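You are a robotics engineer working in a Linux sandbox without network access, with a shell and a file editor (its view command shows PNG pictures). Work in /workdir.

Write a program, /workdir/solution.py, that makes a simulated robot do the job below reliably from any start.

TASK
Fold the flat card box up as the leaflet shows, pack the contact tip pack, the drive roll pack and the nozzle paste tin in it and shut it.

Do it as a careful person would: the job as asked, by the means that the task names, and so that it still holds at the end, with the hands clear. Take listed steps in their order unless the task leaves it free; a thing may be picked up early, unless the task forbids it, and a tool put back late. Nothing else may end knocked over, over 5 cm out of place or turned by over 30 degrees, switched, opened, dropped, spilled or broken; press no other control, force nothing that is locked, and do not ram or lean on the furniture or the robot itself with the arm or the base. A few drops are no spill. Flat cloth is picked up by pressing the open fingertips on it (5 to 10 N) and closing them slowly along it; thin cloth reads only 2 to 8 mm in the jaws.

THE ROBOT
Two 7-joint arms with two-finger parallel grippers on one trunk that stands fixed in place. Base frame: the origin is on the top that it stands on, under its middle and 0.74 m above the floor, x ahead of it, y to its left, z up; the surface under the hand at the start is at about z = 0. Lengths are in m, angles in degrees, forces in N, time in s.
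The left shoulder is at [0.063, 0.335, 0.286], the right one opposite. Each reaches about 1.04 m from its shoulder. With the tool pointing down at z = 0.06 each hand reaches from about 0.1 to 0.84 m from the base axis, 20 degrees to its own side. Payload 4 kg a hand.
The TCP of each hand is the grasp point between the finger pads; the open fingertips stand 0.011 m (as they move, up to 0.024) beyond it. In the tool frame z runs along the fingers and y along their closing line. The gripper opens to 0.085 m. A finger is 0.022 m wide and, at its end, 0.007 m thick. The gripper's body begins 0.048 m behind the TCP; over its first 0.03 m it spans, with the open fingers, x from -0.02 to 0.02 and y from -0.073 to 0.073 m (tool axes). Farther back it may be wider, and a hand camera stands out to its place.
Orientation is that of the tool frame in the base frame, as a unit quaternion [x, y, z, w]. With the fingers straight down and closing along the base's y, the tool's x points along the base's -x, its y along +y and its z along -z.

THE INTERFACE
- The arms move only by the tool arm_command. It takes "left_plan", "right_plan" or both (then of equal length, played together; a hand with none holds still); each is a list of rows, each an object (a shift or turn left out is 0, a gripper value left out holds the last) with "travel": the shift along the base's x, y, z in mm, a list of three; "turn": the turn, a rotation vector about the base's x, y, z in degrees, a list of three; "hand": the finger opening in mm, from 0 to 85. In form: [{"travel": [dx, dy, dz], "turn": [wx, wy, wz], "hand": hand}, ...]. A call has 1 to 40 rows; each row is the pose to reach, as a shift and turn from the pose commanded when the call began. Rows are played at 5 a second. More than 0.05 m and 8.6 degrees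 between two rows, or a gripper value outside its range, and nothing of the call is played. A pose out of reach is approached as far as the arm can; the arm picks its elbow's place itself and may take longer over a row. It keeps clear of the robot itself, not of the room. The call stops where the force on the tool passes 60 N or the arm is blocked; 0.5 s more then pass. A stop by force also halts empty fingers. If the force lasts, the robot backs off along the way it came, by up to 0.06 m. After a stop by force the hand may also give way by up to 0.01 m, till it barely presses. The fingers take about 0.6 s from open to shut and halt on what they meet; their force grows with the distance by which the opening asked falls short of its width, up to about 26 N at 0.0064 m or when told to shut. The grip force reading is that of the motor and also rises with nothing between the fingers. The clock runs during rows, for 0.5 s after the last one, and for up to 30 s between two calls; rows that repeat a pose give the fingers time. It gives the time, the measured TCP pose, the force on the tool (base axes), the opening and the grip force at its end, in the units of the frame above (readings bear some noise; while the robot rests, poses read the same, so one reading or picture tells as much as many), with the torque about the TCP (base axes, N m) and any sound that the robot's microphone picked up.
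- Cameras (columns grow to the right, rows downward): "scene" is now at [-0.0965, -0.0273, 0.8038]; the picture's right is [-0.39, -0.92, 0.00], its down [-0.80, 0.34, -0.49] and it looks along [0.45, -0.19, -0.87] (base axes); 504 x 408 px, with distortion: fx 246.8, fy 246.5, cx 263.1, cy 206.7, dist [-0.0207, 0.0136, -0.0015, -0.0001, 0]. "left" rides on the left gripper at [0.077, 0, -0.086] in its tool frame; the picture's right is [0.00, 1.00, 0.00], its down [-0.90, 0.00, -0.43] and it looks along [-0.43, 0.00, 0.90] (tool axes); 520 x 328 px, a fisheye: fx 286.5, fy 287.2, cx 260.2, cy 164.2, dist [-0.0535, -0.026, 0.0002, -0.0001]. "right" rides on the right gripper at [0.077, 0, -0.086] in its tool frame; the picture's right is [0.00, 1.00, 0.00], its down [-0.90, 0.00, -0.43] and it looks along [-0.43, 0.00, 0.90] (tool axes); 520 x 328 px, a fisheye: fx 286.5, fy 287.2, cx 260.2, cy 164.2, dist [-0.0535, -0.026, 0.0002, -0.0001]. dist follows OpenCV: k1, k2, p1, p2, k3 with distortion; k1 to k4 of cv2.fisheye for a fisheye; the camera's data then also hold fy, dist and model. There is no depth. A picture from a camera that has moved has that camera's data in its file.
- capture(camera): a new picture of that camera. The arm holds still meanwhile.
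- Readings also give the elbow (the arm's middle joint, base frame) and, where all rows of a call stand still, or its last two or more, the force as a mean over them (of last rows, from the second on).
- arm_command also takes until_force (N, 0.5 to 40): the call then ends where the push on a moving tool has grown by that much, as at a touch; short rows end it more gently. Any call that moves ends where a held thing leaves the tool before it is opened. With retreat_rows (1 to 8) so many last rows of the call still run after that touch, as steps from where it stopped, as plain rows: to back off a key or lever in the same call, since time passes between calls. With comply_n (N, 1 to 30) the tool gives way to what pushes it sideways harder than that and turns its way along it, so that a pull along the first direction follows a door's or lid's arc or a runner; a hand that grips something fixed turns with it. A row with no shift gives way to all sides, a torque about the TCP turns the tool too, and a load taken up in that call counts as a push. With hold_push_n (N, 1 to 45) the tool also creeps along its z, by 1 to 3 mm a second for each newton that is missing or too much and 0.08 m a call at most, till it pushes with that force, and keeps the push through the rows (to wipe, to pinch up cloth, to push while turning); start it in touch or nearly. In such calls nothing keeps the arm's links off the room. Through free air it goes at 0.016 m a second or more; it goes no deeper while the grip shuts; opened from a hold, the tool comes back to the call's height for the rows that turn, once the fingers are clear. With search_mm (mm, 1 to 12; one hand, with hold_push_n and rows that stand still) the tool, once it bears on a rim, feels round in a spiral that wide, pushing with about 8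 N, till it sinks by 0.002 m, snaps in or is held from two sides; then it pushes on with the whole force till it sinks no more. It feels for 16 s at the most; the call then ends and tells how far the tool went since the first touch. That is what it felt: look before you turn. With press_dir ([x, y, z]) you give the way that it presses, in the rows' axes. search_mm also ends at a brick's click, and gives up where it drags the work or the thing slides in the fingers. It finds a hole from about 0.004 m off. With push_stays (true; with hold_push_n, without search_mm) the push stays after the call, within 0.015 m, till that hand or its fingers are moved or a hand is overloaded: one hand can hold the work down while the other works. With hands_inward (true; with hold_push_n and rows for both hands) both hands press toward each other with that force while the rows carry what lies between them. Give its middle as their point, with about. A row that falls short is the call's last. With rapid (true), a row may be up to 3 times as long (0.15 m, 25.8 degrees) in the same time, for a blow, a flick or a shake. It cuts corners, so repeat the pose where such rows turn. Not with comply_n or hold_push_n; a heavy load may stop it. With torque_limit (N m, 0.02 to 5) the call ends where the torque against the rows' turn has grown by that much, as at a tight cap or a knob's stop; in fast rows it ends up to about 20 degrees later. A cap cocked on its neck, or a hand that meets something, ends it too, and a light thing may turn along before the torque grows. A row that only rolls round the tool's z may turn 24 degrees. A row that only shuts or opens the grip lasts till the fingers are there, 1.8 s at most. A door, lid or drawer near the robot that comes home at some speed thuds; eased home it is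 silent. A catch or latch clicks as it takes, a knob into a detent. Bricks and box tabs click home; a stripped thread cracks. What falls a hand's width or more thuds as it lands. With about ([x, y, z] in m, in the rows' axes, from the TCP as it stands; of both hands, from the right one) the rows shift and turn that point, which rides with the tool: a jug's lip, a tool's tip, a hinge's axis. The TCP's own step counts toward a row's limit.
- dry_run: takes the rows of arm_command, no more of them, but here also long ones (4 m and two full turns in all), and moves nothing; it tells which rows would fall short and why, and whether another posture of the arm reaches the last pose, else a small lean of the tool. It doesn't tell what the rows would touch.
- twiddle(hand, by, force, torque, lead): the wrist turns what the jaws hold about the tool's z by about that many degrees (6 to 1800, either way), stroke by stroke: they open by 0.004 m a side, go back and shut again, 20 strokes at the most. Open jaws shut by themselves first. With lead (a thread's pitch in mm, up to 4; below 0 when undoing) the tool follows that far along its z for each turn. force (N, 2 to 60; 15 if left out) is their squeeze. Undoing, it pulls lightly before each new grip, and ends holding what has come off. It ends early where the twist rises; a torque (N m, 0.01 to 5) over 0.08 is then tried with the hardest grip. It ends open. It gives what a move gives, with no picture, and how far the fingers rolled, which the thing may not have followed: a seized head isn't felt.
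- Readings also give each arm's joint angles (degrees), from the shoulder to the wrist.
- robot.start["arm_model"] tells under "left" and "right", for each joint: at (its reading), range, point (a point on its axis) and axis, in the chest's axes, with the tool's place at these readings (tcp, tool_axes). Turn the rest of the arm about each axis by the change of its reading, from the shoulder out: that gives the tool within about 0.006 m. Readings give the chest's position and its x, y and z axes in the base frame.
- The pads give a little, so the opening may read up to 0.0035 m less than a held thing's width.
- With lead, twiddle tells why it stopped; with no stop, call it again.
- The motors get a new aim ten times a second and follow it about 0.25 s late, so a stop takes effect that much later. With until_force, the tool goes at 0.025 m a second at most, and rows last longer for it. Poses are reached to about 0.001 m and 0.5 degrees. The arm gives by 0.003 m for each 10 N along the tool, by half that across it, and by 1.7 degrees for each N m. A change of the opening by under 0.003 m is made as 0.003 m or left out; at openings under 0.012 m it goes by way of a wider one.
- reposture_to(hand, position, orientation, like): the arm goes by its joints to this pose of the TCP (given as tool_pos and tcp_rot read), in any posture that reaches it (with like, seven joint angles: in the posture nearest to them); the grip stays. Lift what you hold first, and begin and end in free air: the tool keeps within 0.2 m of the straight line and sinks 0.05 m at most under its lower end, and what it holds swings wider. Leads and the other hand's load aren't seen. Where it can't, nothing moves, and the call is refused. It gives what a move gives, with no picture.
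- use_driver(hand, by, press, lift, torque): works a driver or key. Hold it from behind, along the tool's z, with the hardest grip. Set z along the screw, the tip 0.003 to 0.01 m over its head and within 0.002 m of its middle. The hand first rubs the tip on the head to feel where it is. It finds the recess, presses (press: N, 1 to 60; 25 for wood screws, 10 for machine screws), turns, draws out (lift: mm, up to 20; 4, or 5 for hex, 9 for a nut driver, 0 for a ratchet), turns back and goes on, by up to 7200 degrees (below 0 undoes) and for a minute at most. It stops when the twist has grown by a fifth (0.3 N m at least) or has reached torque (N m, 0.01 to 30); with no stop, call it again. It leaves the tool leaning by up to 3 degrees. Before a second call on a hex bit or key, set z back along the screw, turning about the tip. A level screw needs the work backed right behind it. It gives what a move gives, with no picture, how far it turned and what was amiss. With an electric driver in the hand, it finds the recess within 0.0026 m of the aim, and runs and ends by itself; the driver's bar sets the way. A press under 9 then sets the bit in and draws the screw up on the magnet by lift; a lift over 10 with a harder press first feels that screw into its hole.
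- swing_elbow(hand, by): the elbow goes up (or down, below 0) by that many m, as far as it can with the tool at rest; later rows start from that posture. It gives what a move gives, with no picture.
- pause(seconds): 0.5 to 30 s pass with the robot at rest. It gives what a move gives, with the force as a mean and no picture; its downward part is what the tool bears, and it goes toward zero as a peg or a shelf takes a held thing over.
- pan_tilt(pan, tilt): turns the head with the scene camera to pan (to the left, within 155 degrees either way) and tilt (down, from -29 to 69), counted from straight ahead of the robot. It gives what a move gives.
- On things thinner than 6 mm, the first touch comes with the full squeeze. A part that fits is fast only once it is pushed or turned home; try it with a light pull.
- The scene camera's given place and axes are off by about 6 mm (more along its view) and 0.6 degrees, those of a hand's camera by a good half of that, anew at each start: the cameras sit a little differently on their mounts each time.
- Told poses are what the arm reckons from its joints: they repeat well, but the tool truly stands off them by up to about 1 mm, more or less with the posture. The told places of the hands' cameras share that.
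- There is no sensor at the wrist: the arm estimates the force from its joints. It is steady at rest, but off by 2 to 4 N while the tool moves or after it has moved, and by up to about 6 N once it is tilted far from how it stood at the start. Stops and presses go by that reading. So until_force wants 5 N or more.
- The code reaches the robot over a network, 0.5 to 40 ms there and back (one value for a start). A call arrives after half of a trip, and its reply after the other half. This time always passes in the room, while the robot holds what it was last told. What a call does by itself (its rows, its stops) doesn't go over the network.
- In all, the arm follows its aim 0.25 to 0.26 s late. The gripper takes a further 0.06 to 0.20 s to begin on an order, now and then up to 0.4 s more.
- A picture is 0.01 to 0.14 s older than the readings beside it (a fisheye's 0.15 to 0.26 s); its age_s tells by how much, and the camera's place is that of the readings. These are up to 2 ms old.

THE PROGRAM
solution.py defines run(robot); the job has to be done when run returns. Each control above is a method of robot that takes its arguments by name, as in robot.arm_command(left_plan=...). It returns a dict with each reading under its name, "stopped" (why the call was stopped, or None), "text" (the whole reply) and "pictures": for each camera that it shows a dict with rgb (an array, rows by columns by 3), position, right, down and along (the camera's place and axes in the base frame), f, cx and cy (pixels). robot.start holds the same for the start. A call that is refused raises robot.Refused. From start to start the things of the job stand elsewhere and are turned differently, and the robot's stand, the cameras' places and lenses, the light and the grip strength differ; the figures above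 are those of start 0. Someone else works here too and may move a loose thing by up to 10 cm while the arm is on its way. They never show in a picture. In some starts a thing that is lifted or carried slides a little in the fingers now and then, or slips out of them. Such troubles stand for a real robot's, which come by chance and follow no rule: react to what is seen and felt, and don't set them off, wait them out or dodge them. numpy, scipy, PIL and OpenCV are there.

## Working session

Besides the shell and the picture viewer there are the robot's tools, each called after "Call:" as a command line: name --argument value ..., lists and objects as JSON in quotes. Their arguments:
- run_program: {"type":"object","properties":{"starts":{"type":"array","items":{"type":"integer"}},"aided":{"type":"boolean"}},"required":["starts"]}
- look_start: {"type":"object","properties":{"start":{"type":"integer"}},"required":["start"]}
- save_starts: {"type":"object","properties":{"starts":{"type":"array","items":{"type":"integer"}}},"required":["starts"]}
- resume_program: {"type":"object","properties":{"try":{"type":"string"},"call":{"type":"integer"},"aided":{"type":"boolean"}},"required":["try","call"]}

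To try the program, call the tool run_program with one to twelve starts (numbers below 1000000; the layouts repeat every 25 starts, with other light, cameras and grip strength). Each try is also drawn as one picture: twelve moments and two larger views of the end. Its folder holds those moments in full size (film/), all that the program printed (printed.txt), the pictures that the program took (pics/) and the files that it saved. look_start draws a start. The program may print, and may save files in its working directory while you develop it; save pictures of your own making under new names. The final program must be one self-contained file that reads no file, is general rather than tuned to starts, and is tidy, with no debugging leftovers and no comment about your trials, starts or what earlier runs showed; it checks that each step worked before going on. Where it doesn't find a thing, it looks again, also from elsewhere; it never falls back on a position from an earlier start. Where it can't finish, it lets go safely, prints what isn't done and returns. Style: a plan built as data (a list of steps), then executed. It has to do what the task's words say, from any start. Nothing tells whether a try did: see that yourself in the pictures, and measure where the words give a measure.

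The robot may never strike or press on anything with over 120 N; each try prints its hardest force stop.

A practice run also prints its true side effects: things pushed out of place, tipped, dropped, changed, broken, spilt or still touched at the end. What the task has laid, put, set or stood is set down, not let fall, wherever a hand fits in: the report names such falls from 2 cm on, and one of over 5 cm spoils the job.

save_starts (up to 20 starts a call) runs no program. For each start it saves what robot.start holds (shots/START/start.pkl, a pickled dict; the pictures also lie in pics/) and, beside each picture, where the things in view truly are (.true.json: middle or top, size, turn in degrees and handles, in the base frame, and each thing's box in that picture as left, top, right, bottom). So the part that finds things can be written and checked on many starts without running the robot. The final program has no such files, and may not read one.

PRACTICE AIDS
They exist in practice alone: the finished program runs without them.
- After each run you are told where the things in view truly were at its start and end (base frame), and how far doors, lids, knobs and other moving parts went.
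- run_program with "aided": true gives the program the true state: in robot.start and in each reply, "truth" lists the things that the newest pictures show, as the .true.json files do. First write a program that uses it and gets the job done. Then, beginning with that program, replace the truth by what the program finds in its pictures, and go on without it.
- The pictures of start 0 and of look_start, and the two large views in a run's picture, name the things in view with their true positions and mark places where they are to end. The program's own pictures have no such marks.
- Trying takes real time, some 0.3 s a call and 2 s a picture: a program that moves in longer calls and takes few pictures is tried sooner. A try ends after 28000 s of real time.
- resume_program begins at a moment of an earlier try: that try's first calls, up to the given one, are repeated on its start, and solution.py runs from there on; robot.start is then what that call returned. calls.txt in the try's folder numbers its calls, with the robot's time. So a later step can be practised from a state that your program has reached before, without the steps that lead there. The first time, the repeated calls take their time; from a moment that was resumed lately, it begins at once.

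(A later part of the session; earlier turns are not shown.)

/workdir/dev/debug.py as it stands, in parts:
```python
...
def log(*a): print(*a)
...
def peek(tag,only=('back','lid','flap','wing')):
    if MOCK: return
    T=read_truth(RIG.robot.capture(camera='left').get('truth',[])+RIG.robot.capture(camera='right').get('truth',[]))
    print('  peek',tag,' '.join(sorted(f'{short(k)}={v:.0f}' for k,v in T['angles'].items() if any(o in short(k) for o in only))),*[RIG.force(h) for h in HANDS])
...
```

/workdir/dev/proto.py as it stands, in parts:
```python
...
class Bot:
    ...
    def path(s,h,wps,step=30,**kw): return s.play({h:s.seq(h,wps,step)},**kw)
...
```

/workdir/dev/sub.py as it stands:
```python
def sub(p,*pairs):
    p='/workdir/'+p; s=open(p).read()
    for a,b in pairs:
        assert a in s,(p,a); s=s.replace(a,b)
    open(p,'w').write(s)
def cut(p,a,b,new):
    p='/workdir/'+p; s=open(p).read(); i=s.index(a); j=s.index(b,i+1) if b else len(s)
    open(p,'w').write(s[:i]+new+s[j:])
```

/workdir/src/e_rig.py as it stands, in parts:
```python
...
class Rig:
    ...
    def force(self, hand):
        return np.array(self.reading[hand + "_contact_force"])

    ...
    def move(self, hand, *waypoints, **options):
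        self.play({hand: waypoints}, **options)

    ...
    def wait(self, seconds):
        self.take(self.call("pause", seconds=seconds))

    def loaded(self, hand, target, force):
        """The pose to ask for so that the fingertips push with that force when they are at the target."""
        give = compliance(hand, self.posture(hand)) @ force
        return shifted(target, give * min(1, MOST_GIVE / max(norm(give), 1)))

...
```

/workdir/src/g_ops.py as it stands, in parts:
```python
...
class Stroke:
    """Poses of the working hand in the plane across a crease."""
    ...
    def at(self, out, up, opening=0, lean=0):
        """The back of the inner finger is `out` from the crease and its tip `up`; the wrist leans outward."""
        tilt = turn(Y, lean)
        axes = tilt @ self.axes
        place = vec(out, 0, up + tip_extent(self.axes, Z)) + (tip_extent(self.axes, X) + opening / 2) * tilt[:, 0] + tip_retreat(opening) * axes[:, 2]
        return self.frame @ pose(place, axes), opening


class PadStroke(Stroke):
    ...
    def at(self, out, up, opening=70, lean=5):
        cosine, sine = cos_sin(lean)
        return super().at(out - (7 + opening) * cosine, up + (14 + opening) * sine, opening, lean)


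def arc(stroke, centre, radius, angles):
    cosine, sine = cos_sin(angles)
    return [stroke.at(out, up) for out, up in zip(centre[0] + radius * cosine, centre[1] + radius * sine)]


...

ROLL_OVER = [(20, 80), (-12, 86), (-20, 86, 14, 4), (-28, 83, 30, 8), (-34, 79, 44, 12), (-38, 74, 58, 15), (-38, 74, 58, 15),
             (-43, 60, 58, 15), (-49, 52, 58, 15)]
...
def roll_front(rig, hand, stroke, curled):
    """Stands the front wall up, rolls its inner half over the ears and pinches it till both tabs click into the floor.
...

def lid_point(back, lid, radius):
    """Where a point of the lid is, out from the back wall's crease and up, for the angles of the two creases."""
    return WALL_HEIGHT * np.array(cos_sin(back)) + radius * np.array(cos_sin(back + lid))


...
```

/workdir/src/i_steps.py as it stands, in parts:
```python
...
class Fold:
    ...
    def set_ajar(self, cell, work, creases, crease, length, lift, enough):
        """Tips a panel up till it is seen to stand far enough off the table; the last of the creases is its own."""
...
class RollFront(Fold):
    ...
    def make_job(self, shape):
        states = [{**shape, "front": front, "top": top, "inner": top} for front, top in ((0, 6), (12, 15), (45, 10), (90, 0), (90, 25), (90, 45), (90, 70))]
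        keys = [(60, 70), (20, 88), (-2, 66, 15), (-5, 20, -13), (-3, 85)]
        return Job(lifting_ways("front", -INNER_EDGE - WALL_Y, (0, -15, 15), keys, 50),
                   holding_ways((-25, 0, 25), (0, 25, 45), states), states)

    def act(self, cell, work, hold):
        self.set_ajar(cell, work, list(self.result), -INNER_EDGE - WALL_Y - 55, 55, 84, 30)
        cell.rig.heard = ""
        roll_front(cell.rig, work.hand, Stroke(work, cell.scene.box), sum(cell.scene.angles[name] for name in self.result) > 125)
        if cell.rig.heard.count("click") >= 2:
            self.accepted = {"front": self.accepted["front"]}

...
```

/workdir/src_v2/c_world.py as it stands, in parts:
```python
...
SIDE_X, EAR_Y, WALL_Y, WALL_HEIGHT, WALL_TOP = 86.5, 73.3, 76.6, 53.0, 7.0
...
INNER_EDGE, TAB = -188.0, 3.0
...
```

Call:
resume_program --try "071_start7" --call 264 --aided true

```text
start 7: the program ran to its end; ended at 461 s after 20 calls; force stops 0; side effects: spares box is still touched; spares box roll is still touched; spares box inner is still touched; picture: runs/076_start7/film.png
truly, at the start (base frame, m): flat card box middle [0.283, -0.417, 0.002], turned 28.0 degrees; contact tip pack middle [0.497, -0.547, 0.009], turned -136.0 degrees; flat card box inside top [0.282, -0.416, 0.003], turned 28.0 degrees; drive roll pack middle [0.608, -0.633, 0.009], turned 99.0 degrees; nozzle paste tin middle [0.424, -0.653, 0.01], turned -11.0 degrees; flat card box inner wall middle [0.359, -0.561, 0.002], turned to -0.0 degrees (shut 90.0, open 0.0); leaflet middle [0.538, -0.102, 0.133], turned -32.0 degrees; flat card box wall top middle [0.345, -0.535, 0.002], turned to -0.0 degrees (shut 90.0, open 0.0); flat card box front wall middle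 [0.331, -0.509, 0.002], turned to -0.0 degrees (shut 90.0, open 0.0); flat card box right front ear middle [0.431, -0.455, 0.002], turned to -0.0 degrees (shut 90.0, open 0.0); flat card box left front ear middle [0.231, -0.561, 0.002], turned to -0.0 degrees (shut 90.0, open 0.0); flat card box right side middle [0.382, -0.364, 0.002], turned to -0.0 degrees (shut 90.0, open 0.0); flat card box left side middle [0.183, -0.471, 0.002], turned to -0.0 degrees (shut 90.0, open 0.0); flat card box back wall middle [0.234, -0.326, 0.002], turned to -0.0 degrees (shut 90.0, open 0.0); flat card box right back ear middle [0.334, -0.274, 0.002], turned to 0.0 degrees (shut 90.0, open 0.0)
truly, at the end (base frame, m): flat card box middle [0.311, -0.413, 0.002], turned 136.0 degrees; contact tip pack middle [0.497, -0.547, 0.009], turned -136.0 degrees; flat card box inside top [0.31, -0.414, 0.003], turned 136.0 degrees; drive roll pack middle [0.608, -0.633, 0.009], turned 99.0 degrees; nozzle paste tin middle [0.424, -0.653, 0.01], turned -11.0 degrees; flat card box wall top middle [0.361, -0.361, 0.055], turned to 75.0 degrees (shut 90.0, open 0.0); flat card box inner wall middle [0.342, -0.381, 0.048], turned to 31.7 degrees (shut 90.0, open 0.0); flat card box front wall middle [0.364, -0.358, 0.028], turned to 90.5 degrees (shut 90.0, open 0.0); flat card box left back ear middle [0.301, -0.504, 0.027], turned to 92.3 degrees (shut 90.0, open 0.0); flat card box right back ear middle [0.22, -0.426, 0.027], turned to 92.5 degrees (shut 90.0, open 0.0); flat card box back wall middle [0.239, -0.487, 0.002], turned to 0.2 degrees (shut 90.0, open 0.0); flat card box left side middle [0.373, -0.473, 0.028], turned to 91.2 degrees (shut 90.0, open 0.0); flat card box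 left front ear middle [0.401, -0.401, 0.027], turned to 92.4 degrees (shut 90.0, open 0.0); flat card box right side middle [0.249, -0.353, 0.028], turned to 91.1 degrees (shut 90.0, open 0.0); flat card box lid middle [0.171, -0.558, 0.001], turned to -0.3 degrees (shut 90.0, open 0.0); flat card box left lid wing middle [0.242, -0.631, 0.001], turned to 0.1 degrees (shut 90.0, open 0.0)
truly, parts that move: flat card box inner wall turns from 90 (shut) to 0 (open) degrees: -0 at the start, -0 to 53.8 on the way, 31.7 at the end; flat card box wall top turns from 90 (shut) to 0 (open) degrees: -0 at the start, -0 to 75.1 on the way, 75 at the end; flat card box front wall turns from 90 (shut) to 0 (open) degrees: -0 at the start, -0 to 90.5 on the way, 90.5 at the end; flat card box right front ear turns from 90 (shut) to 0 (open) degrees: -0 at the start, -0 to 89.8 on the way, 89.8 at the end; flat card box left front ear turns from 90 (shut) to 0 (open) degrees: -0 at the start, -0 to 92.4 on the way, 92.4 at the end; flat card box right side turns from 90 (shut) to 0 (open) degrees: -0 at the start, -0 to 91.3 on the way, 91.1 at the end; flat card box left side turns from 90 (shut) to 0 (open) degrees: -0 at the start, -0 to 91.3 on the way, 91.2 at the end; flat card box back wall turns from 90 (shut) to 0 (open) degrees: -0 at the start, -0 to 0.2 on the way, 0.2 at the end
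  peek start front=-0 inner=29 top=7 [-3.1 -0.6  1.3] [-2.3 -0.3 33.9]
      at [126.7  80.2] F [-2.6  1.8  1.3] w 0.0
  peek (-30, 80) front=82 inner=52 top=17 [-1.1  0.3  2. ] [-2.3 -0.1 33.6]
      at [-31.3  81. ] F [-0.5  1.   2. ] w 0.0
  peek (62, 26, 0, 24) front=41 inner=34 top=11 [1.1 2.1 1.8] [-2.1 -0.1 33.7]
      at [61.3 23.4] F [2.3 0.7 1.8] w 0.0
  peek (1, 48, 0, 24) front=90 inner=30 top=9 [ 3.7  4.2 -1.5] [-2.2 -0.1 33.7]
      at [ 2.7 44.1] F [ 5.6  0.3 -1.5] w 0.0
  peek (-7, 66, 0, 24) front=90 inner=30 top=12 [2.6 4.2 1.3] [-2.2 -0.1 33.7]
      at [-6.3 64. ] F [4.8 1.  1.3] w 0.0
give [-0.1  0.3 -0.9] [-12.1   4.6 -31.6]
   ! 460.9 stops so far: 1
   ! 460.9 stopped in row 20 (left hand): the arm was blocked; the commanded pose is now the measured one
Traceback hed') | File "solution.py", line 792, in move | self.play({hand: waypoints}, **options) | File "solution.py", line 781, in play | self.take(reply, plans, "until_force" in options or (let_go and not carrying)) | File "solution.py", line 749, in take | raise Trouble(f"the arm {reply['stopped']}") | <run_path>.Trouble: the arm stopped in row 20 (left hand): the arm was blocked; the commanded pose is now the measured one
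```

```bash
cd /workdir; python3 - <<'E'
import re,sys
sys.path.insert(0,'dev')
from sub import sub,cut
cut('src/g_ops.py','ROLL_OVER = [','def lid_point(','''# Strokes on the front wall, as (out, up, opening, lean); those that iron its top crease give the force in place of the opening.
SWING_UP = [(20, 80), (-12, 86), (-30, 80), (10, 88), (50, 90, 0, 8)]
STAND_UP = [(out, up, 0, 24) for out, up in ((84, 46), (62, 26), (42, 24), (26, 39), (10, 46), (1, 48), (1, 64), (-7, 66))]
IRON = [(-9, 66, (5, 9), 24), (-11, 62, (12, 21), 24), (-12, 59.5, (11, 24), 22), (-12, 55, (3, 28), 4)]
GATHER = [(-16, 59), (-17, 60, 24), (-17, 60, 48), (-17, 60, 70), (-17, 59, 70, 20), (-18, 59, 54, 20), (-24, 58, 44, 20), (-38, 54, 46, 16)]
ROLL_DOWN = [(-47, 49, 48, 13), (-51, 45, 50, 12), (-49, 36, 45, 6), (-45, 28, 43), (-41, 21, 42, -7), (-37, 16, 39, -12),
             (-31, 15, 33, -13), (-27, 15, 29, -13)]
SQUEEZE = [(-25, 16, 26, -12), (-23, 16, 22, -11), (-21, 17, 20, -8), (-18, 18, 15, -4), (-15.5, 20, 10, 0)]


def swing_front(rig, hand, stroke):
    """Gets behind the inner wall where it stands ajar and swings the whole front up, which then stays half way."""
    rig.move(hand, stroke.at(118, 6))
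    rig.move(hand, stroke.at(103, 6), *arc(stroke, (0, -20), 96, np.arange(20, 66, 5)), step=8)
    rig.move(hand, *[stroke.at(*point) for point in SWING_UP], step=12)


def iron_top(rig, hand, stroke):
    """Stands the front wall up and presses its narrow top flat. Else the inner wall's crease may take all of the bend."""
    rig.move(hand, stroke.at(84, 84, 0, 16))
    rig.push(hand, *[stroke.at(*point) for point in STAND_UP])
    rig.move(hand, *[rig.loaded(hand, stroke.at(out, up, 0, lean)[0], -inward * stroke.out - down * Z)
                     for out, up, (inward, down), lean in IRON], step=4)
    rig.wait(3)
    peek('ironed',('front','top','inner','side'))


def lock_front(rig, hand, stroke):
    """Rolls the inner wall down over the ears and pinches it till both tabs click into the floor; tells whether they did."""
    def astride(up, opening):
        return stroke.at(-10.5 - opening / 2, up, opening)

    rig.heard = ""
    rig.push(hand, *[stroke.at(*point) for point in GATHER + ROLL_DOWN], limit=24)
    rig.move(hand, *[(stroke.at(*point)[0], 0) for point in SQUEEZE], step=8)
    peek('squeezed',('front','top','inner','side'))
    for opening, push in ((7, 11), (4, 22), (7, 16)):
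        pressed = rig.loaded(hand, astride(18, opening)[0], -push * Z)
        rig.move(hand, *[astride(20, opening)] * 4, pressed, pressed, step=3)
        log('   lock', opening, round(rig.opening(hand), 1), rig.force(hand), rig.heard)
        if rig.heard.count("click") >= 2:
            break
        rig.move(hand, *[astride(18, 15)] * 2, astride(20, 15))
    rig.move(hand, *[astride(18, 30)] * 2, astride(85, 30))
    return rig.heard.count("click") >= 2


''')
sub('src/i_steps.py',('''        keys = [(60, 70), (20, 88), (-2, 66, 15), (-5, 20, -13), (-3, 85)]''','''        keys = [(60, 70), (-20, 85), (68, 24, 24), (0, 58, 24), (-5, 20, -13), (-3, 85)]'''),
('''        self.set_ajar(cell, work, list(self.result), -INNER_EDGE - WALL_Y - 55, 55, 84, 30)
        cell.rig.heard = ""
        roll_front(cell.rig, work.hand, Stroke(work, cell.scene.box), sum(cell.scene.angles[name] for name in self.result) > 125)
        if cell.rig.heard.count("click") >= 2:
''','''        if cell.scene.angles.get("front", 0) < 32:
            self.set_ajar(cell, work, list(self.result), -INNER_EDGE - WALL_Y - 55, 55, 84, 30)
            swing_front(cell.rig, work.hand, Stroke(work, cell.scene.box))
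        iron_top(cell.rig, work.hand, Stroke(work, cell.scene.box))
        if lock_front(cell.rig, work.hand, Stroke(work, cell.scene.box)):
'''))
E
sed -n 1,60p runs/071_start10/log.txt | tail -32 | cut -c1-200 | head -24; cat src/d_plan.py
```

```text
choice fold the left front ear in 0.73 left [-140.5 -115.3   12. ] [ 0.3  0.  -1. ] hold [50.   0.   5.3] [-0.2  0.  -1. ]
  look 17 t271 1x1 m0.99 sd0.8 err [0.4 0.2] 0.5
  look 18 t295 1x1 m0.99 sd0.9 err [0.5 0.9] 0.3 Lfear 93(92) c15
Done: fold the left front ear in 294.7 cpu 21
slide right 0.92 [ 44. -88.] 27 pinch
Setback: the left arm has no way to a resting place
slide right 0.92 [ 44. -88.] 27 pinch
Setback: the left arm has no way to a resting place
slide right 0.92 [ 44. -88.] 27 pinch
Setback: the left arm has no way to a resting place
slide right 0.92 [ 44. -88.] 27 pinch
Setback: the left arm has no way to a resting place
slide right 0.92 [ 44. -88.] 27 pinch
Setback: the left arm has no way to a resting place
slide right 0.92 [ 44. -88.] 27 pinch
Setback: the left arm has no way to a resting place
slide right 0.92 [ 44. -88.] 27 pinch
Setback: the left arm has no way to a resting place
slide right 0.92 [ 44. -88.] 27 pinch
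Setback: the left arm has no way to a resting place
slide right 0.92 [ 44. -88.] 27 pinch
Setback: the left arm has no way to a resting place
slide right 0.92 [ 44. -88.] 27 pinch
Setback: the left arm has no way to a resting place
# ---------------------------------------------------------------- choosing postures and routes

@dataclass
class Way:
    """One way for a hand to do something: the poses that it passes, in the frame of the thing."""
    poses: np.ndarray
    opening: float = 0
    cost: float = 0
    detail: dict = field(default_factory=dict)
    hand: str = None
    joints: np.ndarray = None
    merit: float = -9


def rate(hand, ways, frame, scene):
    """Those of the ways that the hand can take, best first, each with its posture and merit."""
    poses = frame @ np.array([way.poses for way in ways])
    opening = np.array([way.opening for way in ways], float)[:, None]
    span = norm(poses[..., :3, 3] - WRIST_TO_TIP * poses[..., :3, 2] - SHOULDER[hand])
    kept = np.flatnonzero((span.min(1) > 255) & (span.max(1) < 722))
    if not len(kept):
        return []
    room = (scene.distance(hand_balls(poses[kept], opening[kept])) - HAND_BALLS[:, 3]).min((1, 2))
    tips = poses[kept][..., :3, 3]
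    room = np.minimum(room, np.where(tips[..., 2] < 2 * CARD, scene.inset(tips) - 10, np.inf).min(1))
    kept, room = kept[room > 6], room[room > 6]
    if not len(kept):
        return []
    joints, elbow, spare = inverse(hand, poses[kept])
    for k in range(1, joints.shape[1]):
        flipped = np.abs(joints[:, k, :, 0, 4] - joints[:, k - 1, :, 0, 4]) > 90
        joints[:, k] = np.where(flipped[..., None, None], joints[:, k, :, ::-1], joints[:, k])
    margin = (np.minimum(joints - JOINT_LOW, JOINT_HIGH - joints) * vec(1, 1, 1, 3, 1, 1, 1)).min((1, 4))
    jump = np.abs(np.diff(joints[..., :5], axis=1, prepend=joints[:, :1, ..., :5])).max((1, 4))
    jump = np.maximum(jump, np.abs(np.diff(joints[..., 6], axis=1, prepend=joints[:, :1, ..., 6])).max(1) - 90)
    arm_room = (scene.distance(arm_balls(hand, poses[kept][:, :, None], elbow)) - ARM_RADIUS).min((1, 3))
    slack = np.minimum(np.minimum(margin / 25, (75 - jump) / 30), arm_room[..., None] / 40)
    slack = np.minimum(slack, np.minimum(np.minimum(room / 22, spare.min(1) / 45), 1)[:, None, None])
    twist = np.abs(joints[..., 4]).max(1)
    merit = np.where(slack > 0.28, slack - np.abs(SWIVELS)[:, None] / 250 - twist / 900, -9).reshape(len(kept), -1)
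    joints = joints.reshape(joints.shape[:2] + (-1, 7))
    rated = [replace(ways[index], hand=hand, joints=joints[k, :, merit[k].argmax()], merit=merit[k].max() - ways[index].cost)
             for k, index in enumerate(kept) if merit[k].max() > -9]
    return sorted(rated, key=lambda way: -way.merit)


def best_single(ways, frame, scene, hands=HANDS):
    rated = [way for hand in hands for way in rate(hand, ways, frame, scene)[:1]]
    return max(rated, key=lambda way: way.merit, default=None)


@dataclass
class Choice:
    work: Way = None
    hold: Way = None
    merit: float = -9


def best_pair(works, holds, frame, scene):
    """The best working way and holding way that are in line and leave room for each other."""
    best = Choice()
    holds = list(compress(holds, scene.inset(apply(frame, np.array([way.poses[1][:3, 3] for way in holds]))) > 40))
    for hand in HANDS if holds else ():
        workers = rate(hand, works, frame, scene)[:12]
        holders = rate(OTHER[hand], holds, frame, scene) if workers and workers[0].merit > best.merit else []
        if not holders:
            continue
        waiting, held = [body_balls(OTHER[hand], np.array([way.joints[k] for way in holders]), 0) for k in (0, -1)]
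        spots, merits = np.array([way.poses[1][:3, 3] for way in holders]), np.array([way.merit for way in holders])
        for work in workers:
            aside = np.abs(unapply(work.detail["frame"], spots)[:, 1]) if "frame" in work.detail else 0 * merits
            fit = np.flatnonzero((aside < 16) & (merits + 0.1 > best.merit))[:120]
            if work.merit > best.merit and len(fit):
                bodies = body_balls(hand, work.joints, work.opening)
                gap = np.minimum(body_gap(bodies, held[fit]).min(0), body_gap(bodies[:1], waiting[fit])[0])
                merit = np.minimum(np.minimum(work.merit, merits[fit] + 0.1), gap / 30) + 0.05 * (merits[fit] - 1)
                merit[gap < 9] = -9
                if merit.max() > best.merit:
                    best = Choice(work, holders[fit[merit.argmax()]], merit.max())
    return best


GOOD, FAIR = 0.42, 0.08
FOOTING = np.array([(-45, -40, 0), (45, -40, 0), (-45, 50, 0), (45, 50, 0), (0, 95, 0)], float)


@dataclass
class Job:
    """A piece of work on the box: its ways, the holds that go with it and the shapes that the box takes."""
    works: list
    holds: list
    states: list
    footing: np.ndarray = field(default_factory=lambda: FOOTING)
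    hands: tuple = HANDS
    moves_with_box: bool = True

    @cached_property
    def card(self):
        return np.unique(np.vstack([card_points(angles, 20) for angles in self.states]).round(), axis=0)

    def choose(self, box, scene):
        raised = self.card[self.card[:, 2] > CARD]
        if scene.distance(apply(box, raised)).min() < 5 or scene.inset(apply(box, self.footing)).min() < 0:
            return Choice()
        if self.holds:
            return best_pair(self.works, self.holds, box, scene)
        work = best_single(self.works, box, scene, self.hands)
        return Choice(work, None, work.merit) if work else Choice()


def find_slide(start, goal, grips, scene):
    """The best way to slide the box straight from one place to another by one of the grips, if there is one."""
    distance, angle = apart(start, goal)
    frames = np.array([between(start, goal, share) for share in np.linspace(0, 1, int(distance / 12 + angle / 3) + 2)])
    room = scene.distance(placed(frames, card_points(scene.angles)), card=True)
    inset = scene.inset(placed(frames, FOOTING)).min(1)
    if (room < np.minimum(room[0] - 2, 5)).any() or inset.min() < min(inset[0] - 2, 8):
        return None
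    keys = [between(start, goal, share) for share in np.linspace(0, 1, int(angle / 30 + distance / 120) + 3)]
    ways = [replace(grip, poses=np.array([keys[0] @ grip.poses[0]] + [key @ grip.poses[1] for key in keys]
                                         + [keys[-1] @ grip.poses[0]]), detail={"grip": grip.poses[1], "goal": goal})
            for grip in grips]
    best = best_single(ways, np.eye(4), scene)
    return best if best and best.merit > FAIR else None


class Stations:
    """The places before the trunk to which the box could be slid, on a grid of x, y and yaw around where it lies."""
    PITCH = 15
    # A rough hand: x, distance behind the tip and radius of its balls; the last is the wrist.
    BALLS = np.array([(0, 30, 16), (0, 110, 52), (66, 150, 42), (0, WRIST_TO_TIP, 54)])

    def __init__(self, scene, grips, turning):
        self.scene, self.grips = scene, grips
        self.corner = shifted(scene.bench, -scene.bench[:3, :2] @ (scene.bench_half + 90))
        cells = np.mgrid[tuple(slice(0, size, self.PITCH) for size in (*(2 * scene.bench_half + 180), 380))]
        self.field = scene.distance(apply(self.corner, np.moveaxis(cells, 0, -1)), card=True)
        steps = np.arange(-550, 551, 22)
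        frames = grid_frames(scene.box, steps, steps, np.arange(0, 360 if turning else 1, 9))
        self.shape, self.frames = frames.shape[:3], frames.reshape(-1, 4, 4)
        self.start = np.ravel_multi_index((len(steps) // 2, len(steps) // 2, 0), self.shape)

        inset = scene.inset(placed(self.frames, FOOTING)).min(1)
        nodes = np.flatnonzero((inset >= min(inset[self.start] - 1, 10)) & (self.frames[:, 0, 3] >= min(scene.box[0, 3] - 20, 100)))
        room = self.room(nodes, card_points(scene.angles, 30))
        away = norm(np.array(np.unravel_index(nodes, self.shape)[:2]).T - len(steps) // 2)
        free = room >= np.minimum(room[nodes == self.start][0] - 1 + 3 * np.maximum(away - 2, 0), 6)
        nodes, room = nodes[free], room[free]
        movable = np.max([self.promise(hand, grips, nodes) for hand in HANDS], 0) > 0.25
        toll = np.full(len(self.frames), np.inf)
        toll[nodes[movable]] = 1 + np.clip((30 - room[movable]) / 10, 0, 3)
        self.effort = np.full(len(self.frames), np.inf)
        self.effort[self.start] = 0
        for _ in range(90):
            nearest = ndimage.minimum_filter(self.effort.reshape(self.shape), 3, mode=("nearest", "nearest", "wrap"))
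            self.effort = np.minimum(self.effort, nearest.ravel() + toll)

    def gaps(self, points):
        cells = np.moveaxis(unapply(self.corner, points), -1, 0) / self.PITCH
        return ndimage.map_coordinates(self.field, cells, order=1, mode="nearest")

    def room(self, nodes, points):
        return np.concatenate([self.gaps(placed(self.frames[part], points)).min(1)
                               for part in np.array_split(nodes, len(nodes) // 2000 + 1)])

    def promise(self, hand, ways, nodes):
        """A quick guess at the merit of the hand's best way at each of the nodes."""
        best = np.zeros(len(nodes))
        for index in np.random.default_rng(0).permutation(len(ways))[:14]:
            way = ways[index]
            balls = placed(way.poses[1::2], np.column_stack([self.BALLS[:, 0], 0 * self.BALLS[:, 0], -self.BALLS[:, 1]]))
            span = norm(placed(self.frames[nodes], balls[:, -1]) - SHOULDER[hand])
            merit = np.minimum(np.minimum(span.min(1) - 250, 735 - span.max(1)) / 45, 1) - way.cost
            better = np.flatnonzero(merit > best)
            room = self.gaps(placed(self.frames[nodes[better]], balls.reshape(-1, 3))) - np.tile(self.BALLS[:, 2], len(balls))
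            best[better] = np.maximum(best[better], np.minimum(merit[better], room.min(1) / 22))
        return best

    def prospect(self, job, nodes):
        """The same for a whole job."""
        merit = np.zeros(len(nodes))
        able = np.flatnonzero(self.scene.inset(placed(self.frames[nodes], np.vstack([FOOTING, job.footing]))).min(1) > 8)
        able = able[self.room(nodes[able], job.card[job.card[:, 2] > CARD][::7]) > 8]
        for hand in job.hands:
            work = self.promise(hand, job.works, nodes[able])
            fit, work = able[work > 0], work[work > 0]
            hold = self.promise(OTHER[hand], job.holds, nodes[fit]) if job.holds else 1
            merit[fit] = np.maximum(merit[fit], np.minimum(work, hold + 0.15))
        return np.minimum(merit, 0.8)

    def slides(self, node):
        """Straight slides that lead to the node, if there are any."""
        path, moves = [node], np.array(list(product((0, -1, 1), repeat=3)))
        while path[-1] != self.start:
            around = np.ravel_multi_index((np.unravel_index(path[-1], self.shape) + moves).T, self.shape, ("clip", "clip", "wrap"))
            path.append(around[self.effort[around].argmin()])
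        slides, done = [], len(path) - 1
        while done > 0:
            for ahead in np.unique(np.linspace(0, done - 1, 8).astype(int)):
                slide = find_slide(self.frames[path[done]], self.frames[path[ahead]], self.grips, self.scene)
                if slide:
                    break
            else:
                return None
            slides, done = slides + [slide], ahead
        return slides

    def find(self, jobs, later, least, margin):
        """Slides to a place with that margin round the walls, where one of the jobs has more than the least merit."""
        nodes, card = np.flatnonzero(np.isfinite(self.effort)), card_points(self.scene.angles, 30)
        room = self.room(nodes, np.vstack([card[card[:, 2] > CARD], 60 * Z]))
        prospects = np.array([self.prospect(job, nodes) for job in jobs])
        kept = (prospects.max(0) > 0.2) & (room > margin)
        if not kept.any():
            return None
        nodes, prospects = nodes[kept], prospects[:, kept]
        rank = (prospects.max(0) + prospects.sum(0) + 0.5 * sum(self.prospect(job, nodes) for job in later)
                + np.minimum(room[kept], 45) / 80 - self.effort[nodes] / 40)
        cells, best = np.array(np.unravel_index(nodes, self.shape)).T, None
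        for attempt in range(70):
            k = rank.argmax()
            merit = max(jobs[j].choose(self.frames[nodes[k]], self.scene).merit for j in np.argsort(-prospects[:, k])[:2])
            slides = self.slides(nodes[k]) if merit > least else None
            if slides:
                best, least = slides, merit + 0.05
            if best and (least > GOOD + 0.15 or (least > GOOD and attempt > 20)):
                break
            rank -= 0.5 * (np.abs(cells - cells[k]).max(1) <= 1) + 0.1 * (np.abs(cells - cells[k]).max(1) <= 3)
            rank[k] = -np.inf
        return best


class Router:
    """Finds joint-space routes for one arm through free air."""
    WEIGHTS = vec(1, 1, 1, 1, .5, .6, .3)
    rng = np.random.default_rng(0)

    def __init__(self, hand, scene, opening, other_body, caution):
        self.hand, self.scene, self.opening, self.other_body, self.caution = hand, scene, opening, other_body, caution

    def room(self, joints):
        balls = body_balls(self.hand, joints, self.opening)
        gaps = np.minimum(self.scene.distance(balls), balls[..., 2])
        if self.scene.box is not None:
            low = balls[..., 2] < 330
            gaps[low] = np.minimum(gaps[low], self.scene.box_distance(balls[low]))
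        own = norm(balls[:, :-12, None] - balls[:, None, -4:]).min(-1) - ARM_RADIUS
        gaps[:, :-12] = np.minimum(gaps[:, :-12], own)
        return np.minimum((gaps - BALL_RADII).min(-1), body_gap(balls, self.other_body[None])[:, 0] - self.caution)

    def advance(self, first, last):
        """The postures on the way while there is ample room, or as much as at an end of the route that is near."""
        samples = np.linspace(first, last, int(np.abs(last - first).max() / 2.5) + 2)
        wanted = np.min([least + 0.8 * np.abs(samples - end).max(-1) for end, least in self.ends], 0)
        free = self.room(samples) >= np.minimum(wanted, 30)
        return samples if free.all() else samples[:max(free.argmin() - 1, 1)]

    def clear(self, first, last):
        return np.array_equal(self.advance(first, last)[-1], last)

    def guess(self, near, toward):
        """A posture to try: one that lifts the hand from near where it is, or any between the two, roughly."""
        if self.rng.random() < 0.5:
            guess = near + self.rng.random(7) * (toward - near) + self.rng.normal(0, 30, 7)
        else:
            joints = near + self.rng.uniform(0, 0.7) * (self.rng.random() < 0.5) * (toward - near)
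            target = shifted(forward(self.hand, joints)[0], self.rng.normal(0, 60, 3) + self.rng.uniform(30, 260) * Z)
            guess = nearest_posture(self.hand, target @ pose(np.zeros(3), turn(self.rng.normal(size=3), self.rng.uniform(0, 25))), joints)
        return np.clip(guess, JOINT_LOW + 8, JOINT_HIGH - 8)

    def route(self, start, goal, attempts):
        """Grows a tree of routes from either end till they meet."""
        self.ends = list(zip((start, goal), self.room(np.array([start, goal])) - 3))
        if body_gap(body_balls(self.hand, goal[None], self.opening), self.other_body[None]).min() < 3:
            return None
        if self.clear(start, goal):
            return [start, goal]
        trees = ([[start]], [[goal]])
        for attempt in range(attempts):
            mine, theirs = trees[attempt % 2], trees[1 - attempt % 2]
            aim, branches = self.guess(mine[self.rng.integers(len(mine))][-1], theirs[0][0]), []
            for tree in (mine, theirs):
                branch = tree[norm((np.array([branch[-1] for branch in tree]) - aim) * self.WEIGHTS).argmin()]
                way = self.advance(branch[-1], aim)
                if len(way) < 2:
                    break
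                aim = way[-1]
                tree.append(branch + [aim])
                branches.append(tree[-1])
            if len(branches) == 2 and np.array_equal(branches[0][-1], aim):
                return self.shortened((branches[0] + branches[1][-2::-1])[::1 - 2 * (attempt % 2)])
        return None

    def shortened(self, route):
        for _ in range(40):
            first, last = np.sort(self.rng.uniform(0, len(route) - 1, 2))
            a, b = [route[int(at)] + at % 1 * (route[int(at) + 1] - route[int(at)]) for at in (first, last)]
            if int(first) < int(last) and self.clear(a, b):
                route = route[:int(first) + 1] + [a, b] + route[int(last) + 1:]
        kept, at = route[:1], 0
        while at < len(route) - 1:
            at = next(k for k in range(len(route) - 1, at, -1) if k == at + 1 or self.clear(route[at], route[k]))
            kept.append(route[at])
        return kept

    def strides(self, route):
        """The route in strides so short that the tool keeps near the straight line of each."""
        stops = []
        for a, b in zip(route, route[1:]):
            tips = forward(self.hand, np.linspace(a, b, 9))[0][:, :3, 3]
            bow = rod_distance(tips, tips[0], tips[-1] + 1e-3, 0).max()
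            if bow > 90 or tips[:, 2].min() < tips[[0, -1], 2].min() - 25 or np.abs(b - a).max() > 120:
                stops += self.strides([a, (a + b) / 2, b])
            else:
                stops.append(b)
        return stops
```

```bash
cd /workdir; cat dev/load.py | head -60; cat src/b_arm.py src/c_world.py; tail -3 runs/071_start10/calls.txt; tail -2 runs/071_start10/contact.txt | cut -c1-700
```

```text
import sys,types,glob,pickle,json,time,numpy as np,cv2
sys.path.insert(0,'/workdir/dev')
M=types.ModuleType('sol'); sys.modules['sol']=M
for f in sorted(glob.glob('/workdir/src/*.py'))+['/workdir/dev/debug.py']: exec(compile(open(f).read(),f,'exec'),M.__dict__)
M.MOCK='/tmp/x'
globals().update({k:v for k,v in M.__dict__.items() if not k.startswith('__')})
def records(d):
    out=[]
    with open(d+'/looks.pkl','rb') as f:
        while True:
            try: r=pickle.load(f)
            except Exception: return out
            r['pic']['rgb']=cv2.imdecode(r['pic']['rgb'],1); out.append(r)
class FakeRobot:
    def __init__(s,reading): s.start=reading
def bodies(reading):
    rig=Rig(FakeRobot(reading)); return np.vstack([rig.body(h) for h in HANDS]+[TRUNK_BALLS[:,:3]]),np.r_[BALL_RADII,BALL_RADII,TRUNK_BALLS[:,3]]+3
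def draw(im,view,pts,col,r=1):
    k=im.shape[0]/view.light.shape[0]
    for u,v in view.project(pts):
        if u>-900: cv2.circle(im,(int(round((u+.5)*k-.5)),int(round((v+.5)*k-.5))),r,col,-1)
def tile(ims,n,path='/workdir/pics/v.png'):
    h=max(i.shape[0] for i in ims); w=max(i.shape[1] for i in ims); S=np.zeros((h*((len(ims)+n-1)//n),w*n,3),np.uint8)
    for k,i in enumerate(ims): S[h*(k//n):h*(k//n)+i.shape[0],w*(k%n):w*(k%n)+i.shape[1]]=i
    cv2.imwrite(path,S[...,::-1])
def states(p):
    out=[]
    with open(p,'rb') as f:
        while True:
            try: out.append(pickle.load(f))
            except Exception: return out
def plan_view(sc,boxes=(),dots=None,k=.4):
    im=np.full((int(1700*k),int(1500*k),3),255,np.uint8); P=lambda p:np.column_stack([(p[:,0]+600)*k,(850-p[:,1])*k]).astype(np.int32)
    sq=np.array([(-1,-1,0),(1,-1,0),(1,1,0),(-1,1,0)],float)
    cv2.fillPoly(im,[P(apply(sc.bench,sq*[*sc.bench_half,0]))],(200,215,235)); cv2.fillPoly(im,[P(apply(sc.leaflet,sq*[210,96.5,0]))],(220,220,160))
    if dots is not None:
        for p in P(dots): cv2.circle(im,tuple(map(int,p)),1,(0,150,0),-1)
    for p in [vec(0,0,0),*SHOULDER.values()]: cv2.circle(im,tuple(map(int,P(p[None])[0])),int(54*k),(90,90,90),-1)
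    for n,f in sc.items.items(): cv2.fillPoly(im,[P(apply(f,sq*ITEMS[n].size/2))],(200,0,200))
    for i,b in enumerate([sc.box,*boxes]):
        F=panel_frames(sc.angles)
        for n,p in PANELS.items(): cv2.polylines(im,[P(apply(b@F[n],p.outline))],True,(160,90,0) if i==0 else (255,0,0),1)
    return im
# ---------------------------------------------------------------- the arms

SHOULDER = {"left": vec(60, 330, 285.8), "right": vec(60, -330, 285.8)}
JOINT_SIGN = {"left": vec(-1, 1, 1, 1, 1, 1, 1), "right": vec(1, 1, -1, 1, -1, 1, -1)}
JOINT_LOW = vec(-175, -126, -175, 2, -175, -117, -175)
JOINT_HIGH = vec(175, 126, 175, 145, 175, 117, 175)
UPPER_ARM, FOREARM, WRIST_TO_TIP, TCP_TO_TIP = 420.8, 314.3, 333.5, 24.0
SWIVELS = vec(0, -15, 15, -30, 30, -50, 50)
ARM_RADIUS = 50
LENS_PLACE, LENS_AXIS = vec(77, 0, -110), vec(-0.43, 0, 0.9)

# Balls that cover the hand: x, y, distance behind the tip, radius, share of the opening added to y.
HAND_BALLS = np.array(
    [(0, side * y, back, radius, side * share) for side in (-1, 1) for y, back, radius, share in
     ((3.5, 10, 10, .5), (4, 29, 12, .5), (12, 52, 18, .5), (40, 84, 24, .13), (32, 108, 26, .15))]
    + [(0, 0, 85, 24, 0), (0, 0, 135, 41, 0), (-38, 0, 127, 24, 0), (78, 0, 124, 25, 0), (57, -24, 178, 30, 0),
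       (57, 24, 178, 30, 0), (0, 0, 185, 47, 0), (0, 0, 235, 48, 0), (0, 0, 285, 50, 0), (0, 0, 333, 54, 0)])
BALL_RADII = np.r_[HAND_BALLS[:, 3], np.full(9, ARM_RADIUS)]


def tip_retreat(opening):
    """How far the fingertips draw back along the hand as they open."""
    return 57.15 * (0.9947 - np.sqrt(1 - (opening / 114.3 - 0.103) ** 2))


def swing(first, second):
    """Rotation about z by one angle and then about y by another, in radians."""
    return spin_matrix(first, 0, 1) @ spin_matrix(second, 2, 0)


def forward(hand, joints):
    """Hand poses and elbows for joint angles."""
    q = np.moveaxis(np.radians(joints * JOINT_SIGN[hand]), -1, 0)
    upper = swing(q[0], q[1])
    fore = upper @ swing(q[2], q[3])
    tool = fore @ swing(q[4], q[5]) @ spin_matrix(q[6], 0, 1) * vec(-1, -1, 1)
    elbow = SHOULDER[hand] + UPPER_ARM * upper[..., 2]
    poses = np.zeros(tool.shape[:-2] + (4, 4))
    poses[..., :3, :3], poses[..., 3, 3] = tool, 1
    poses[..., :3, 3] = elbow + FOREARM * fore[..., 2] + WRIST_TO_TIP * tool[..., 2]
    return poses, elbow


def inverse(hand, poses, swivels=SWIVELS):
    """Joint angles [..., swivel, wrist flip, 7], elbows [..., swivel, 3] and the reach to spare."""
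    reach = poses[..., None, :3, 3] - WRIST_TO_TIP * poses[..., None, :3, 2] - SHOULDER[hand]
    length = np.linalg.norm(reach, axis=-1, keepdims=True)
    line, span = reach / length, np.clip(length, 120, UPPER_ARM + FOREARM - 0.5)
    along = (UPPER_ARM ** 2 - FOREARM ** 2 + span ** 2) / (2 * span)
    up = unit(Z - line * line[..., 2:])
    cosine, sine = cos_sin(swivels[:, None])
    upper = along * line + np.sqrt(UPPER_ARM ** 2 - along ** 2) * (cosine * up + sine * np.cross(line, up))
    ahead = np.where((upper[..., :2] * line[..., :2]).sum(-1) < 0, -1, 1)
    q1 = np.arctan2(ahead * upper[..., 1], ahead * upper[..., 0])
    q2 = ahead * np.arccos(np.clip(upper[..., 2] / UPPER_ARM, -1, 1))
    frame = swing(q1, q2)
    fore = np.einsum("...ji,...j->...i", frame, unit(span * line - upper))
    q3, q4 = np.arctan2(fore[..., 1], fore[..., 0]), np.arccos(np.clip(fore[..., 2], -1, 1))
    rest = np.swapaxes(frame @ swing(q3, q4), -1, -2) @ (poses[..., None, :3, :3] * vec(-1, -1, 1))
    joints = [np.stack([q1, q2, q3, q4, np.arctan2(flip * rest[..., 1, 2], flip * rest[..., 0, 2]),
                        flip * np.arccos(np.clip(rest[..., 2, 2], -1, 1)),
                        np.arctan2(flip * rest[..., 2, 1], -flip * rest[..., 2, 0])], -1) for flip in (1, -1)]
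    return (np.degrees(np.stack(joints, -2)) * JOINT_SIGN[hand], SHOULDER[hand] + upper,
            UPPER_ARM + FOREARM - length[..., 0, 0])


def nearest_posture(hand, target, joints):
    options = inverse(hand, target, np.arange(-120, 121, 2.))[0].reshape(-1, 7)
    return options[np.argmin(((options - joints) ** 2).sum(-1))]


def compliance(hand, joints):
    """How far the fingertips give under a force, as a matrix in mm for each N."""
    poses = forward(hand, np.vstack([joints, joints + 0.01 * np.eye(7)]))[0]
    levers, axes = (poses[1:, :3, 3] - poses[0, :3, 3]) / np.radians(0.01), poses[0, :3, :3]
    return 0.95e-6 * levers.T @ levers + axes @ np.diag([0.18, 0.18, 0.32]) @ axes.T


def hand_balls(poses, opening):
    local = np.stack(np.broadcast_arrays(
        HAND_BALLS[:, 0], HAND_BALLS[:, 1] + HAND_BALLS[:, 4] * np.asarray(opening)[..., None], -HAND_BALLS[:, 2]), -1)
    return local @ np.swapaxes(poses[..., :3, :3], -1, -2) + poses[..., None, :3, 3]


def arm_balls(hand, poses, elbow):
    wrist = poses[..., :3, 3] - WRIST_TO_TIP * poses[..., :3, 2]
    return np.stack([elbow + share * (wrist - elbow) for share in (.8, .6, .4, .2, 0)]
                    + [elbow + share * (SHOULDER[hand] - elbow) for share in (.17, .34, .5, .67)], -2)


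def body_balls(hand, joints, opening):
    poses, elbow = forward(hand, joints)
    return np.concatenate([hand_balls(poses, opening), arm_balls(hand, poses, elbow)], -2)


def body_gap(first, second):
    """Clearance between each of some bodies [n, balls, 3] and each of some others [m, balls, 3]."""
    a, b = first.reshape(-1, 3), second.reshape(-1, 3)
    gaps = np.sqrt(np.maximum((a * a).sum(1)[:, None] + (b * b).sum(1) - 2 * a @ b.T, 0))
    gaps = gaps.reshape(first.shape[:2] + second.shape[:2]) - BALL_RADII
    return (gaps.min(3) - BALL_RADII[:, None]).min(1)


# ---------------------------------------------------------------- the box and the room

CARD = 3.0
SIDE_X, EAR_Y, WALL_Y, WALL_HEIGHT, WALL_TOP = 86.5, 73.3, 76.6, 53.0, 7.0
LID_Y, FLAP_Y, WING_X, TUCK = 129.6, 273.0, 82.0, 45.0
INNER_EDGE, TAB = -188.0, 3.0


@dataclass
class Panel:
    parent: str
    hinge: np.ndarray    # a point of the crease, in the flat blank
    out: np.ndarray      # from the crease toward the free edge
    outline: np.ndarray


def blank_panels():
    def panel(parent, hinge, out, outline):
        return Panel(parent, vec(*hinge, CARD / 2), out, np.array([(*point, CARD / 2) for point in outline], float))

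    def both_halves(half):
        return half + [(-x, y) for x, y in reversed(half)]

    top, inner, edge = -WALL_Y - WALL_HEIGHT, -WALL_Y - WALL_HEIGHT - WALL_TOP, SIDE_X + WALL_HEIGHT
    panels = {
        "floor": panel(None, (0, 0), X, both_halves([(SIDE_X, -WALL_Y), (SIDE_X, WALL_Y)])),
        "front": panel("floor", (0, -WALL_Y), -Y, both_halves([(88, top), (88, -WALL_Y)])),
        "top": panel("front", (0, top), -Y, both_halves([(83.2, inner), (83.2, top)])),
        "inner": panel("top", (0, inner), -Y, both_halves([(80.3, INNER_EDGE), (83.2, inner)])),
        "back": panel("floor", (0, WALL_Y), Y, both_halves([(88, WALL_Y), (88, LID_Y)])),
        "lid": panel("back", (0, LID_Y), Y, both_halves([(WING_X, LID_Y), (WING_X, FLAP_Y)])),
        "flap": panel("lid", (0, FLAP_Y), Y, both_halves([(77.6, FLAP_Y), (65.5, FLAP_Y + TUCK)]))}
    for sx in (1, -1):
        panels["side", sx] = panel("floor", (sx * SIDE_X, 0), sx * X, [
            (sx * SIDE_X, -EAR_Y), (sx * edge, -EAR_Y), (sx * edge, EAR_Y), (sx * SIDE_X, EAR_Y)])
        for sy in (1, -1):
            panels["ear", sx, sy] = panel(("side", sx), (sx * SIDE_X, sy * EAR_Y), sy * Y, [
                (sx * x, sy * y) for x, y in ((89.5, EAR_Y), (137.7, EAR_Y), (137.7, 113.5), (128, 132.7), (89.5, 132.7))])
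        panels["wing", sx] = panel("lid", (sx * WING_X, 200), sx * X, [
            (sx * x, y) for x, y in ((82, 135), (97, 141.5), (113, 159), (127, 185), (127, 248.5), (82, 267))])
    return panels


def slab_planes(outline):
    """The faces of a convex panel as outward normals and offsets, repeated to a fixed number."""
    normals = unit(np.cross(np.roll(outline, -1, 0) - outline, Z))
    normals *= np.sign(((outline - outline.mean(0)) * normals).sum(1))[:, None]
    return np.resize(np.vstack([(*Z, CARD), (*-Z, 0), np.column_stack([normals, (normals * outline).sum(1)])]), (8, 4))


PANELS = blank_panels()
PANEL_PLANES = np.array([slab_planes(panel.outline) for panel in PANELS.values()])


def panel_frames(angles):
    """For each panel, what takes a point of the flat blank to its place in the box frame."""
    frames = {None: np.eye(4)}
    for name, panel in PANELS.items():
        frames[name] = frames[panel.parent] @ about(panel.hinge, np.cross(panel.out, Z), angles.get(name, 0))
    return frames


def panel_blocks(angles):
    frames, blocks = panel_frames(angles), []
    for name, panel in PANELS.items():
        low, high = panel.outline.min(0), panel.outline.max(0)
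        blocks.append((frames[name] @ pose((low + high) / 2), (high - low + CARD * Z) / 2))
    return blocks


def card_points(angles, spacing=14):
    """Points along the outlines of all panels, in the box frame."""
    frames, points = panel_frames(angles), []
    for name, panel in PANELS.items():
        for a, b in zip(panel.outline, np.roll(panel.outline, -1, 0)):
            points.append(apply(frames[name], np.linspace(a, b, int(np.linalg.norm(b - a) / spacing) + 1, endpoint=False)))
    return np.vstack(points)


LEAFLET_FACE = np.array([(-210, -96.5, 0), (210, -96.5, 0), (210, 56, 265), (-210, 56, 265)], float)
LEAFLET_PLANES = np.array([(1, 0, 0, 210), (-1, 0, 0, 210), (0, 0, 1, 266), (0, -1, 0, 96.5), (0, 1, 0, 96.5),
                           (0, -0.867, 0.499, 84), (0, 0.989, 0.151, 97)])
TRUNK_RODS = [(vec(0, 0, -50), vec(0, 0, 40), 56), (vec(-15, 0, 100), vec(-170, 0, 780), 37),
              (vec(-170, 0, 800), vec(-97, 0, 800), 90)] + [(top * vec(1, 1, 0), top, 52) for top in SHOULDER.values()]
TRUNK_BALLS = np.array([(*point, radius) for start, end, radius in TRUNK_RODS[:2] + TRUNK_RODS[3:] + [(vec(0, 0, 85), vec(70, 0, 85), 32)]
                        for point in np.linspace(start, end, int(norm(end - start) / 30) + 1) if point[2] > 20])
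TRUNK_PLATE = (pose([-25, 0, 85]), vec(120, 32, 16))


@dataclass
class Scene:
    """What is known of the bench and the things on it."""
    bench: np.ndarray = None         # its frame, with y toward the back wall
    bench_half: np.ndarray = None
    leaflet: np.ndarray = None
    box: np.ndarray = None
    angles: dict = field(default_factory=dict)
    items: dict = field(default_factory=dict)

    def inset(self, points):
        """How far inside the bench's edges the points are."""
        local = np.abs(unapply(self.bench, points))
        return np.minimum(self.bench_half[0] - local[..., 0], self.bench_half[1] - local[..., 1])

    def distance(self, points, card=False):
        """From the points to the trunk, the back wall, the leaflet and the items. Flat card slides under the trunk."""
        gaps = [rod_distance(points, *rod) for rod in TRUNK_RODS] + [block_distance(points, *TRUNK_PLATE)]
        if card:
            gaps = [np.where(points[..., 2] < CARD, 99, np.min(gaps, 0))]
        rail = np.interp(points[..., 2], (140, 190, 260, 310), (8, 45, 45, 8))
        gaps.append(self.bench_half[1] - rail - unapply(self.bench, points)[..., 1])
        local = unapply(self.leaflet, points)
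        gaps.append(np.max([local @ plane[:3] - plane[3] for plane in LEAFLET_PLANES], 0))
        gaps += [ITEMS[name].distance(points, frame) for name, frame in self.items.items()]
        return np.min(gaps, 0)

    def box_distance(self, points):
        local = unapply(self.box, points)
        return np.min([block_distance(local, *block) for block in panel_blocks(self.angles)], 0)


@dataclass
class Item:
    size: np.ndarray
    tint: tuple    # weights of warmth and greenness, and the least that their sum is on its coloured parts
    round: bool = False
    bright_from: float = 0    # below this height it mirrors the table

    def distance(self, points, frame):
        if self.round:
            local = unapply(frame, points)
            return np.maximum(norm(local[..., :2]) - self.size[0] / 2, local[..., 2] - self.size[2])
        return block_distance(points, frame, self.size * vec(.5, .5, 1))


ITEMS = {"contact tip pack": Item(vec(62, 42, 18), (-1, -1, 0.62)),
         "drive roll pack": Item(vec(75, 40, 18), (-0.1, 1, 0.18)),
         "nozzle paste tin": Item(vec(50, 50, 19), (0.05, -1, 0.13), True, 12)}


232 455.1 s reposture_to
233 456.6 s reposture_to
234 458.5 s reposture_to
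{"h": "left", "t": 458.5, "aim": [[0.766, -0.6428, -0.0, 305.1342], [-0.6428, -0.766, 0.0, 124.308], [-0.0, -0.0, -1.0, 340.0], [0.0, 0.0, 0.0, 1.0]], "m": [[0.7646, -0.6446, 0.0019, 305.6451], [-0.6446, -0.7646, -0.0007, 124.1835], [0.0019, -0.0007, -1.0, 339.0], [0.0, 0.0, 0.0, 1.0]], "F": [-0.2, 1.1, 0.0], "T": [0.01, -0.08, -0.24], "q": [32.3, 1.2, -7.6, 94.9, 0.1, 83.7, 0.2], "w": 0.03, "stop": null}
{"h": "right", "t": 458.5, "aim": [[0.342, -0.9397, -0.0, 360.7016], [-0.9397, -0.342, -0.0, -220.5536], [-0.0, 0.0, -1.0, 340.0], [0.0, 0.0, 0.0, 1.0]], "m": [[0.3454, -0.9385, 0.0011, 360.7275], [-0.9385, -0.3454, 0.0016, -220.5606], [-0.0011, -0.0016, -1.0, 340.2], [0.0, 0.0, 0.0, 1.0]], "F": [-0.6, 1.7, 0.4], "T": [-0.25, 0.02, -0.09], "q": [27.8, 0.7, 8.3, 95.3, -0.2, 83.9, -89.3], "w": 0.0, "stop": null}
```

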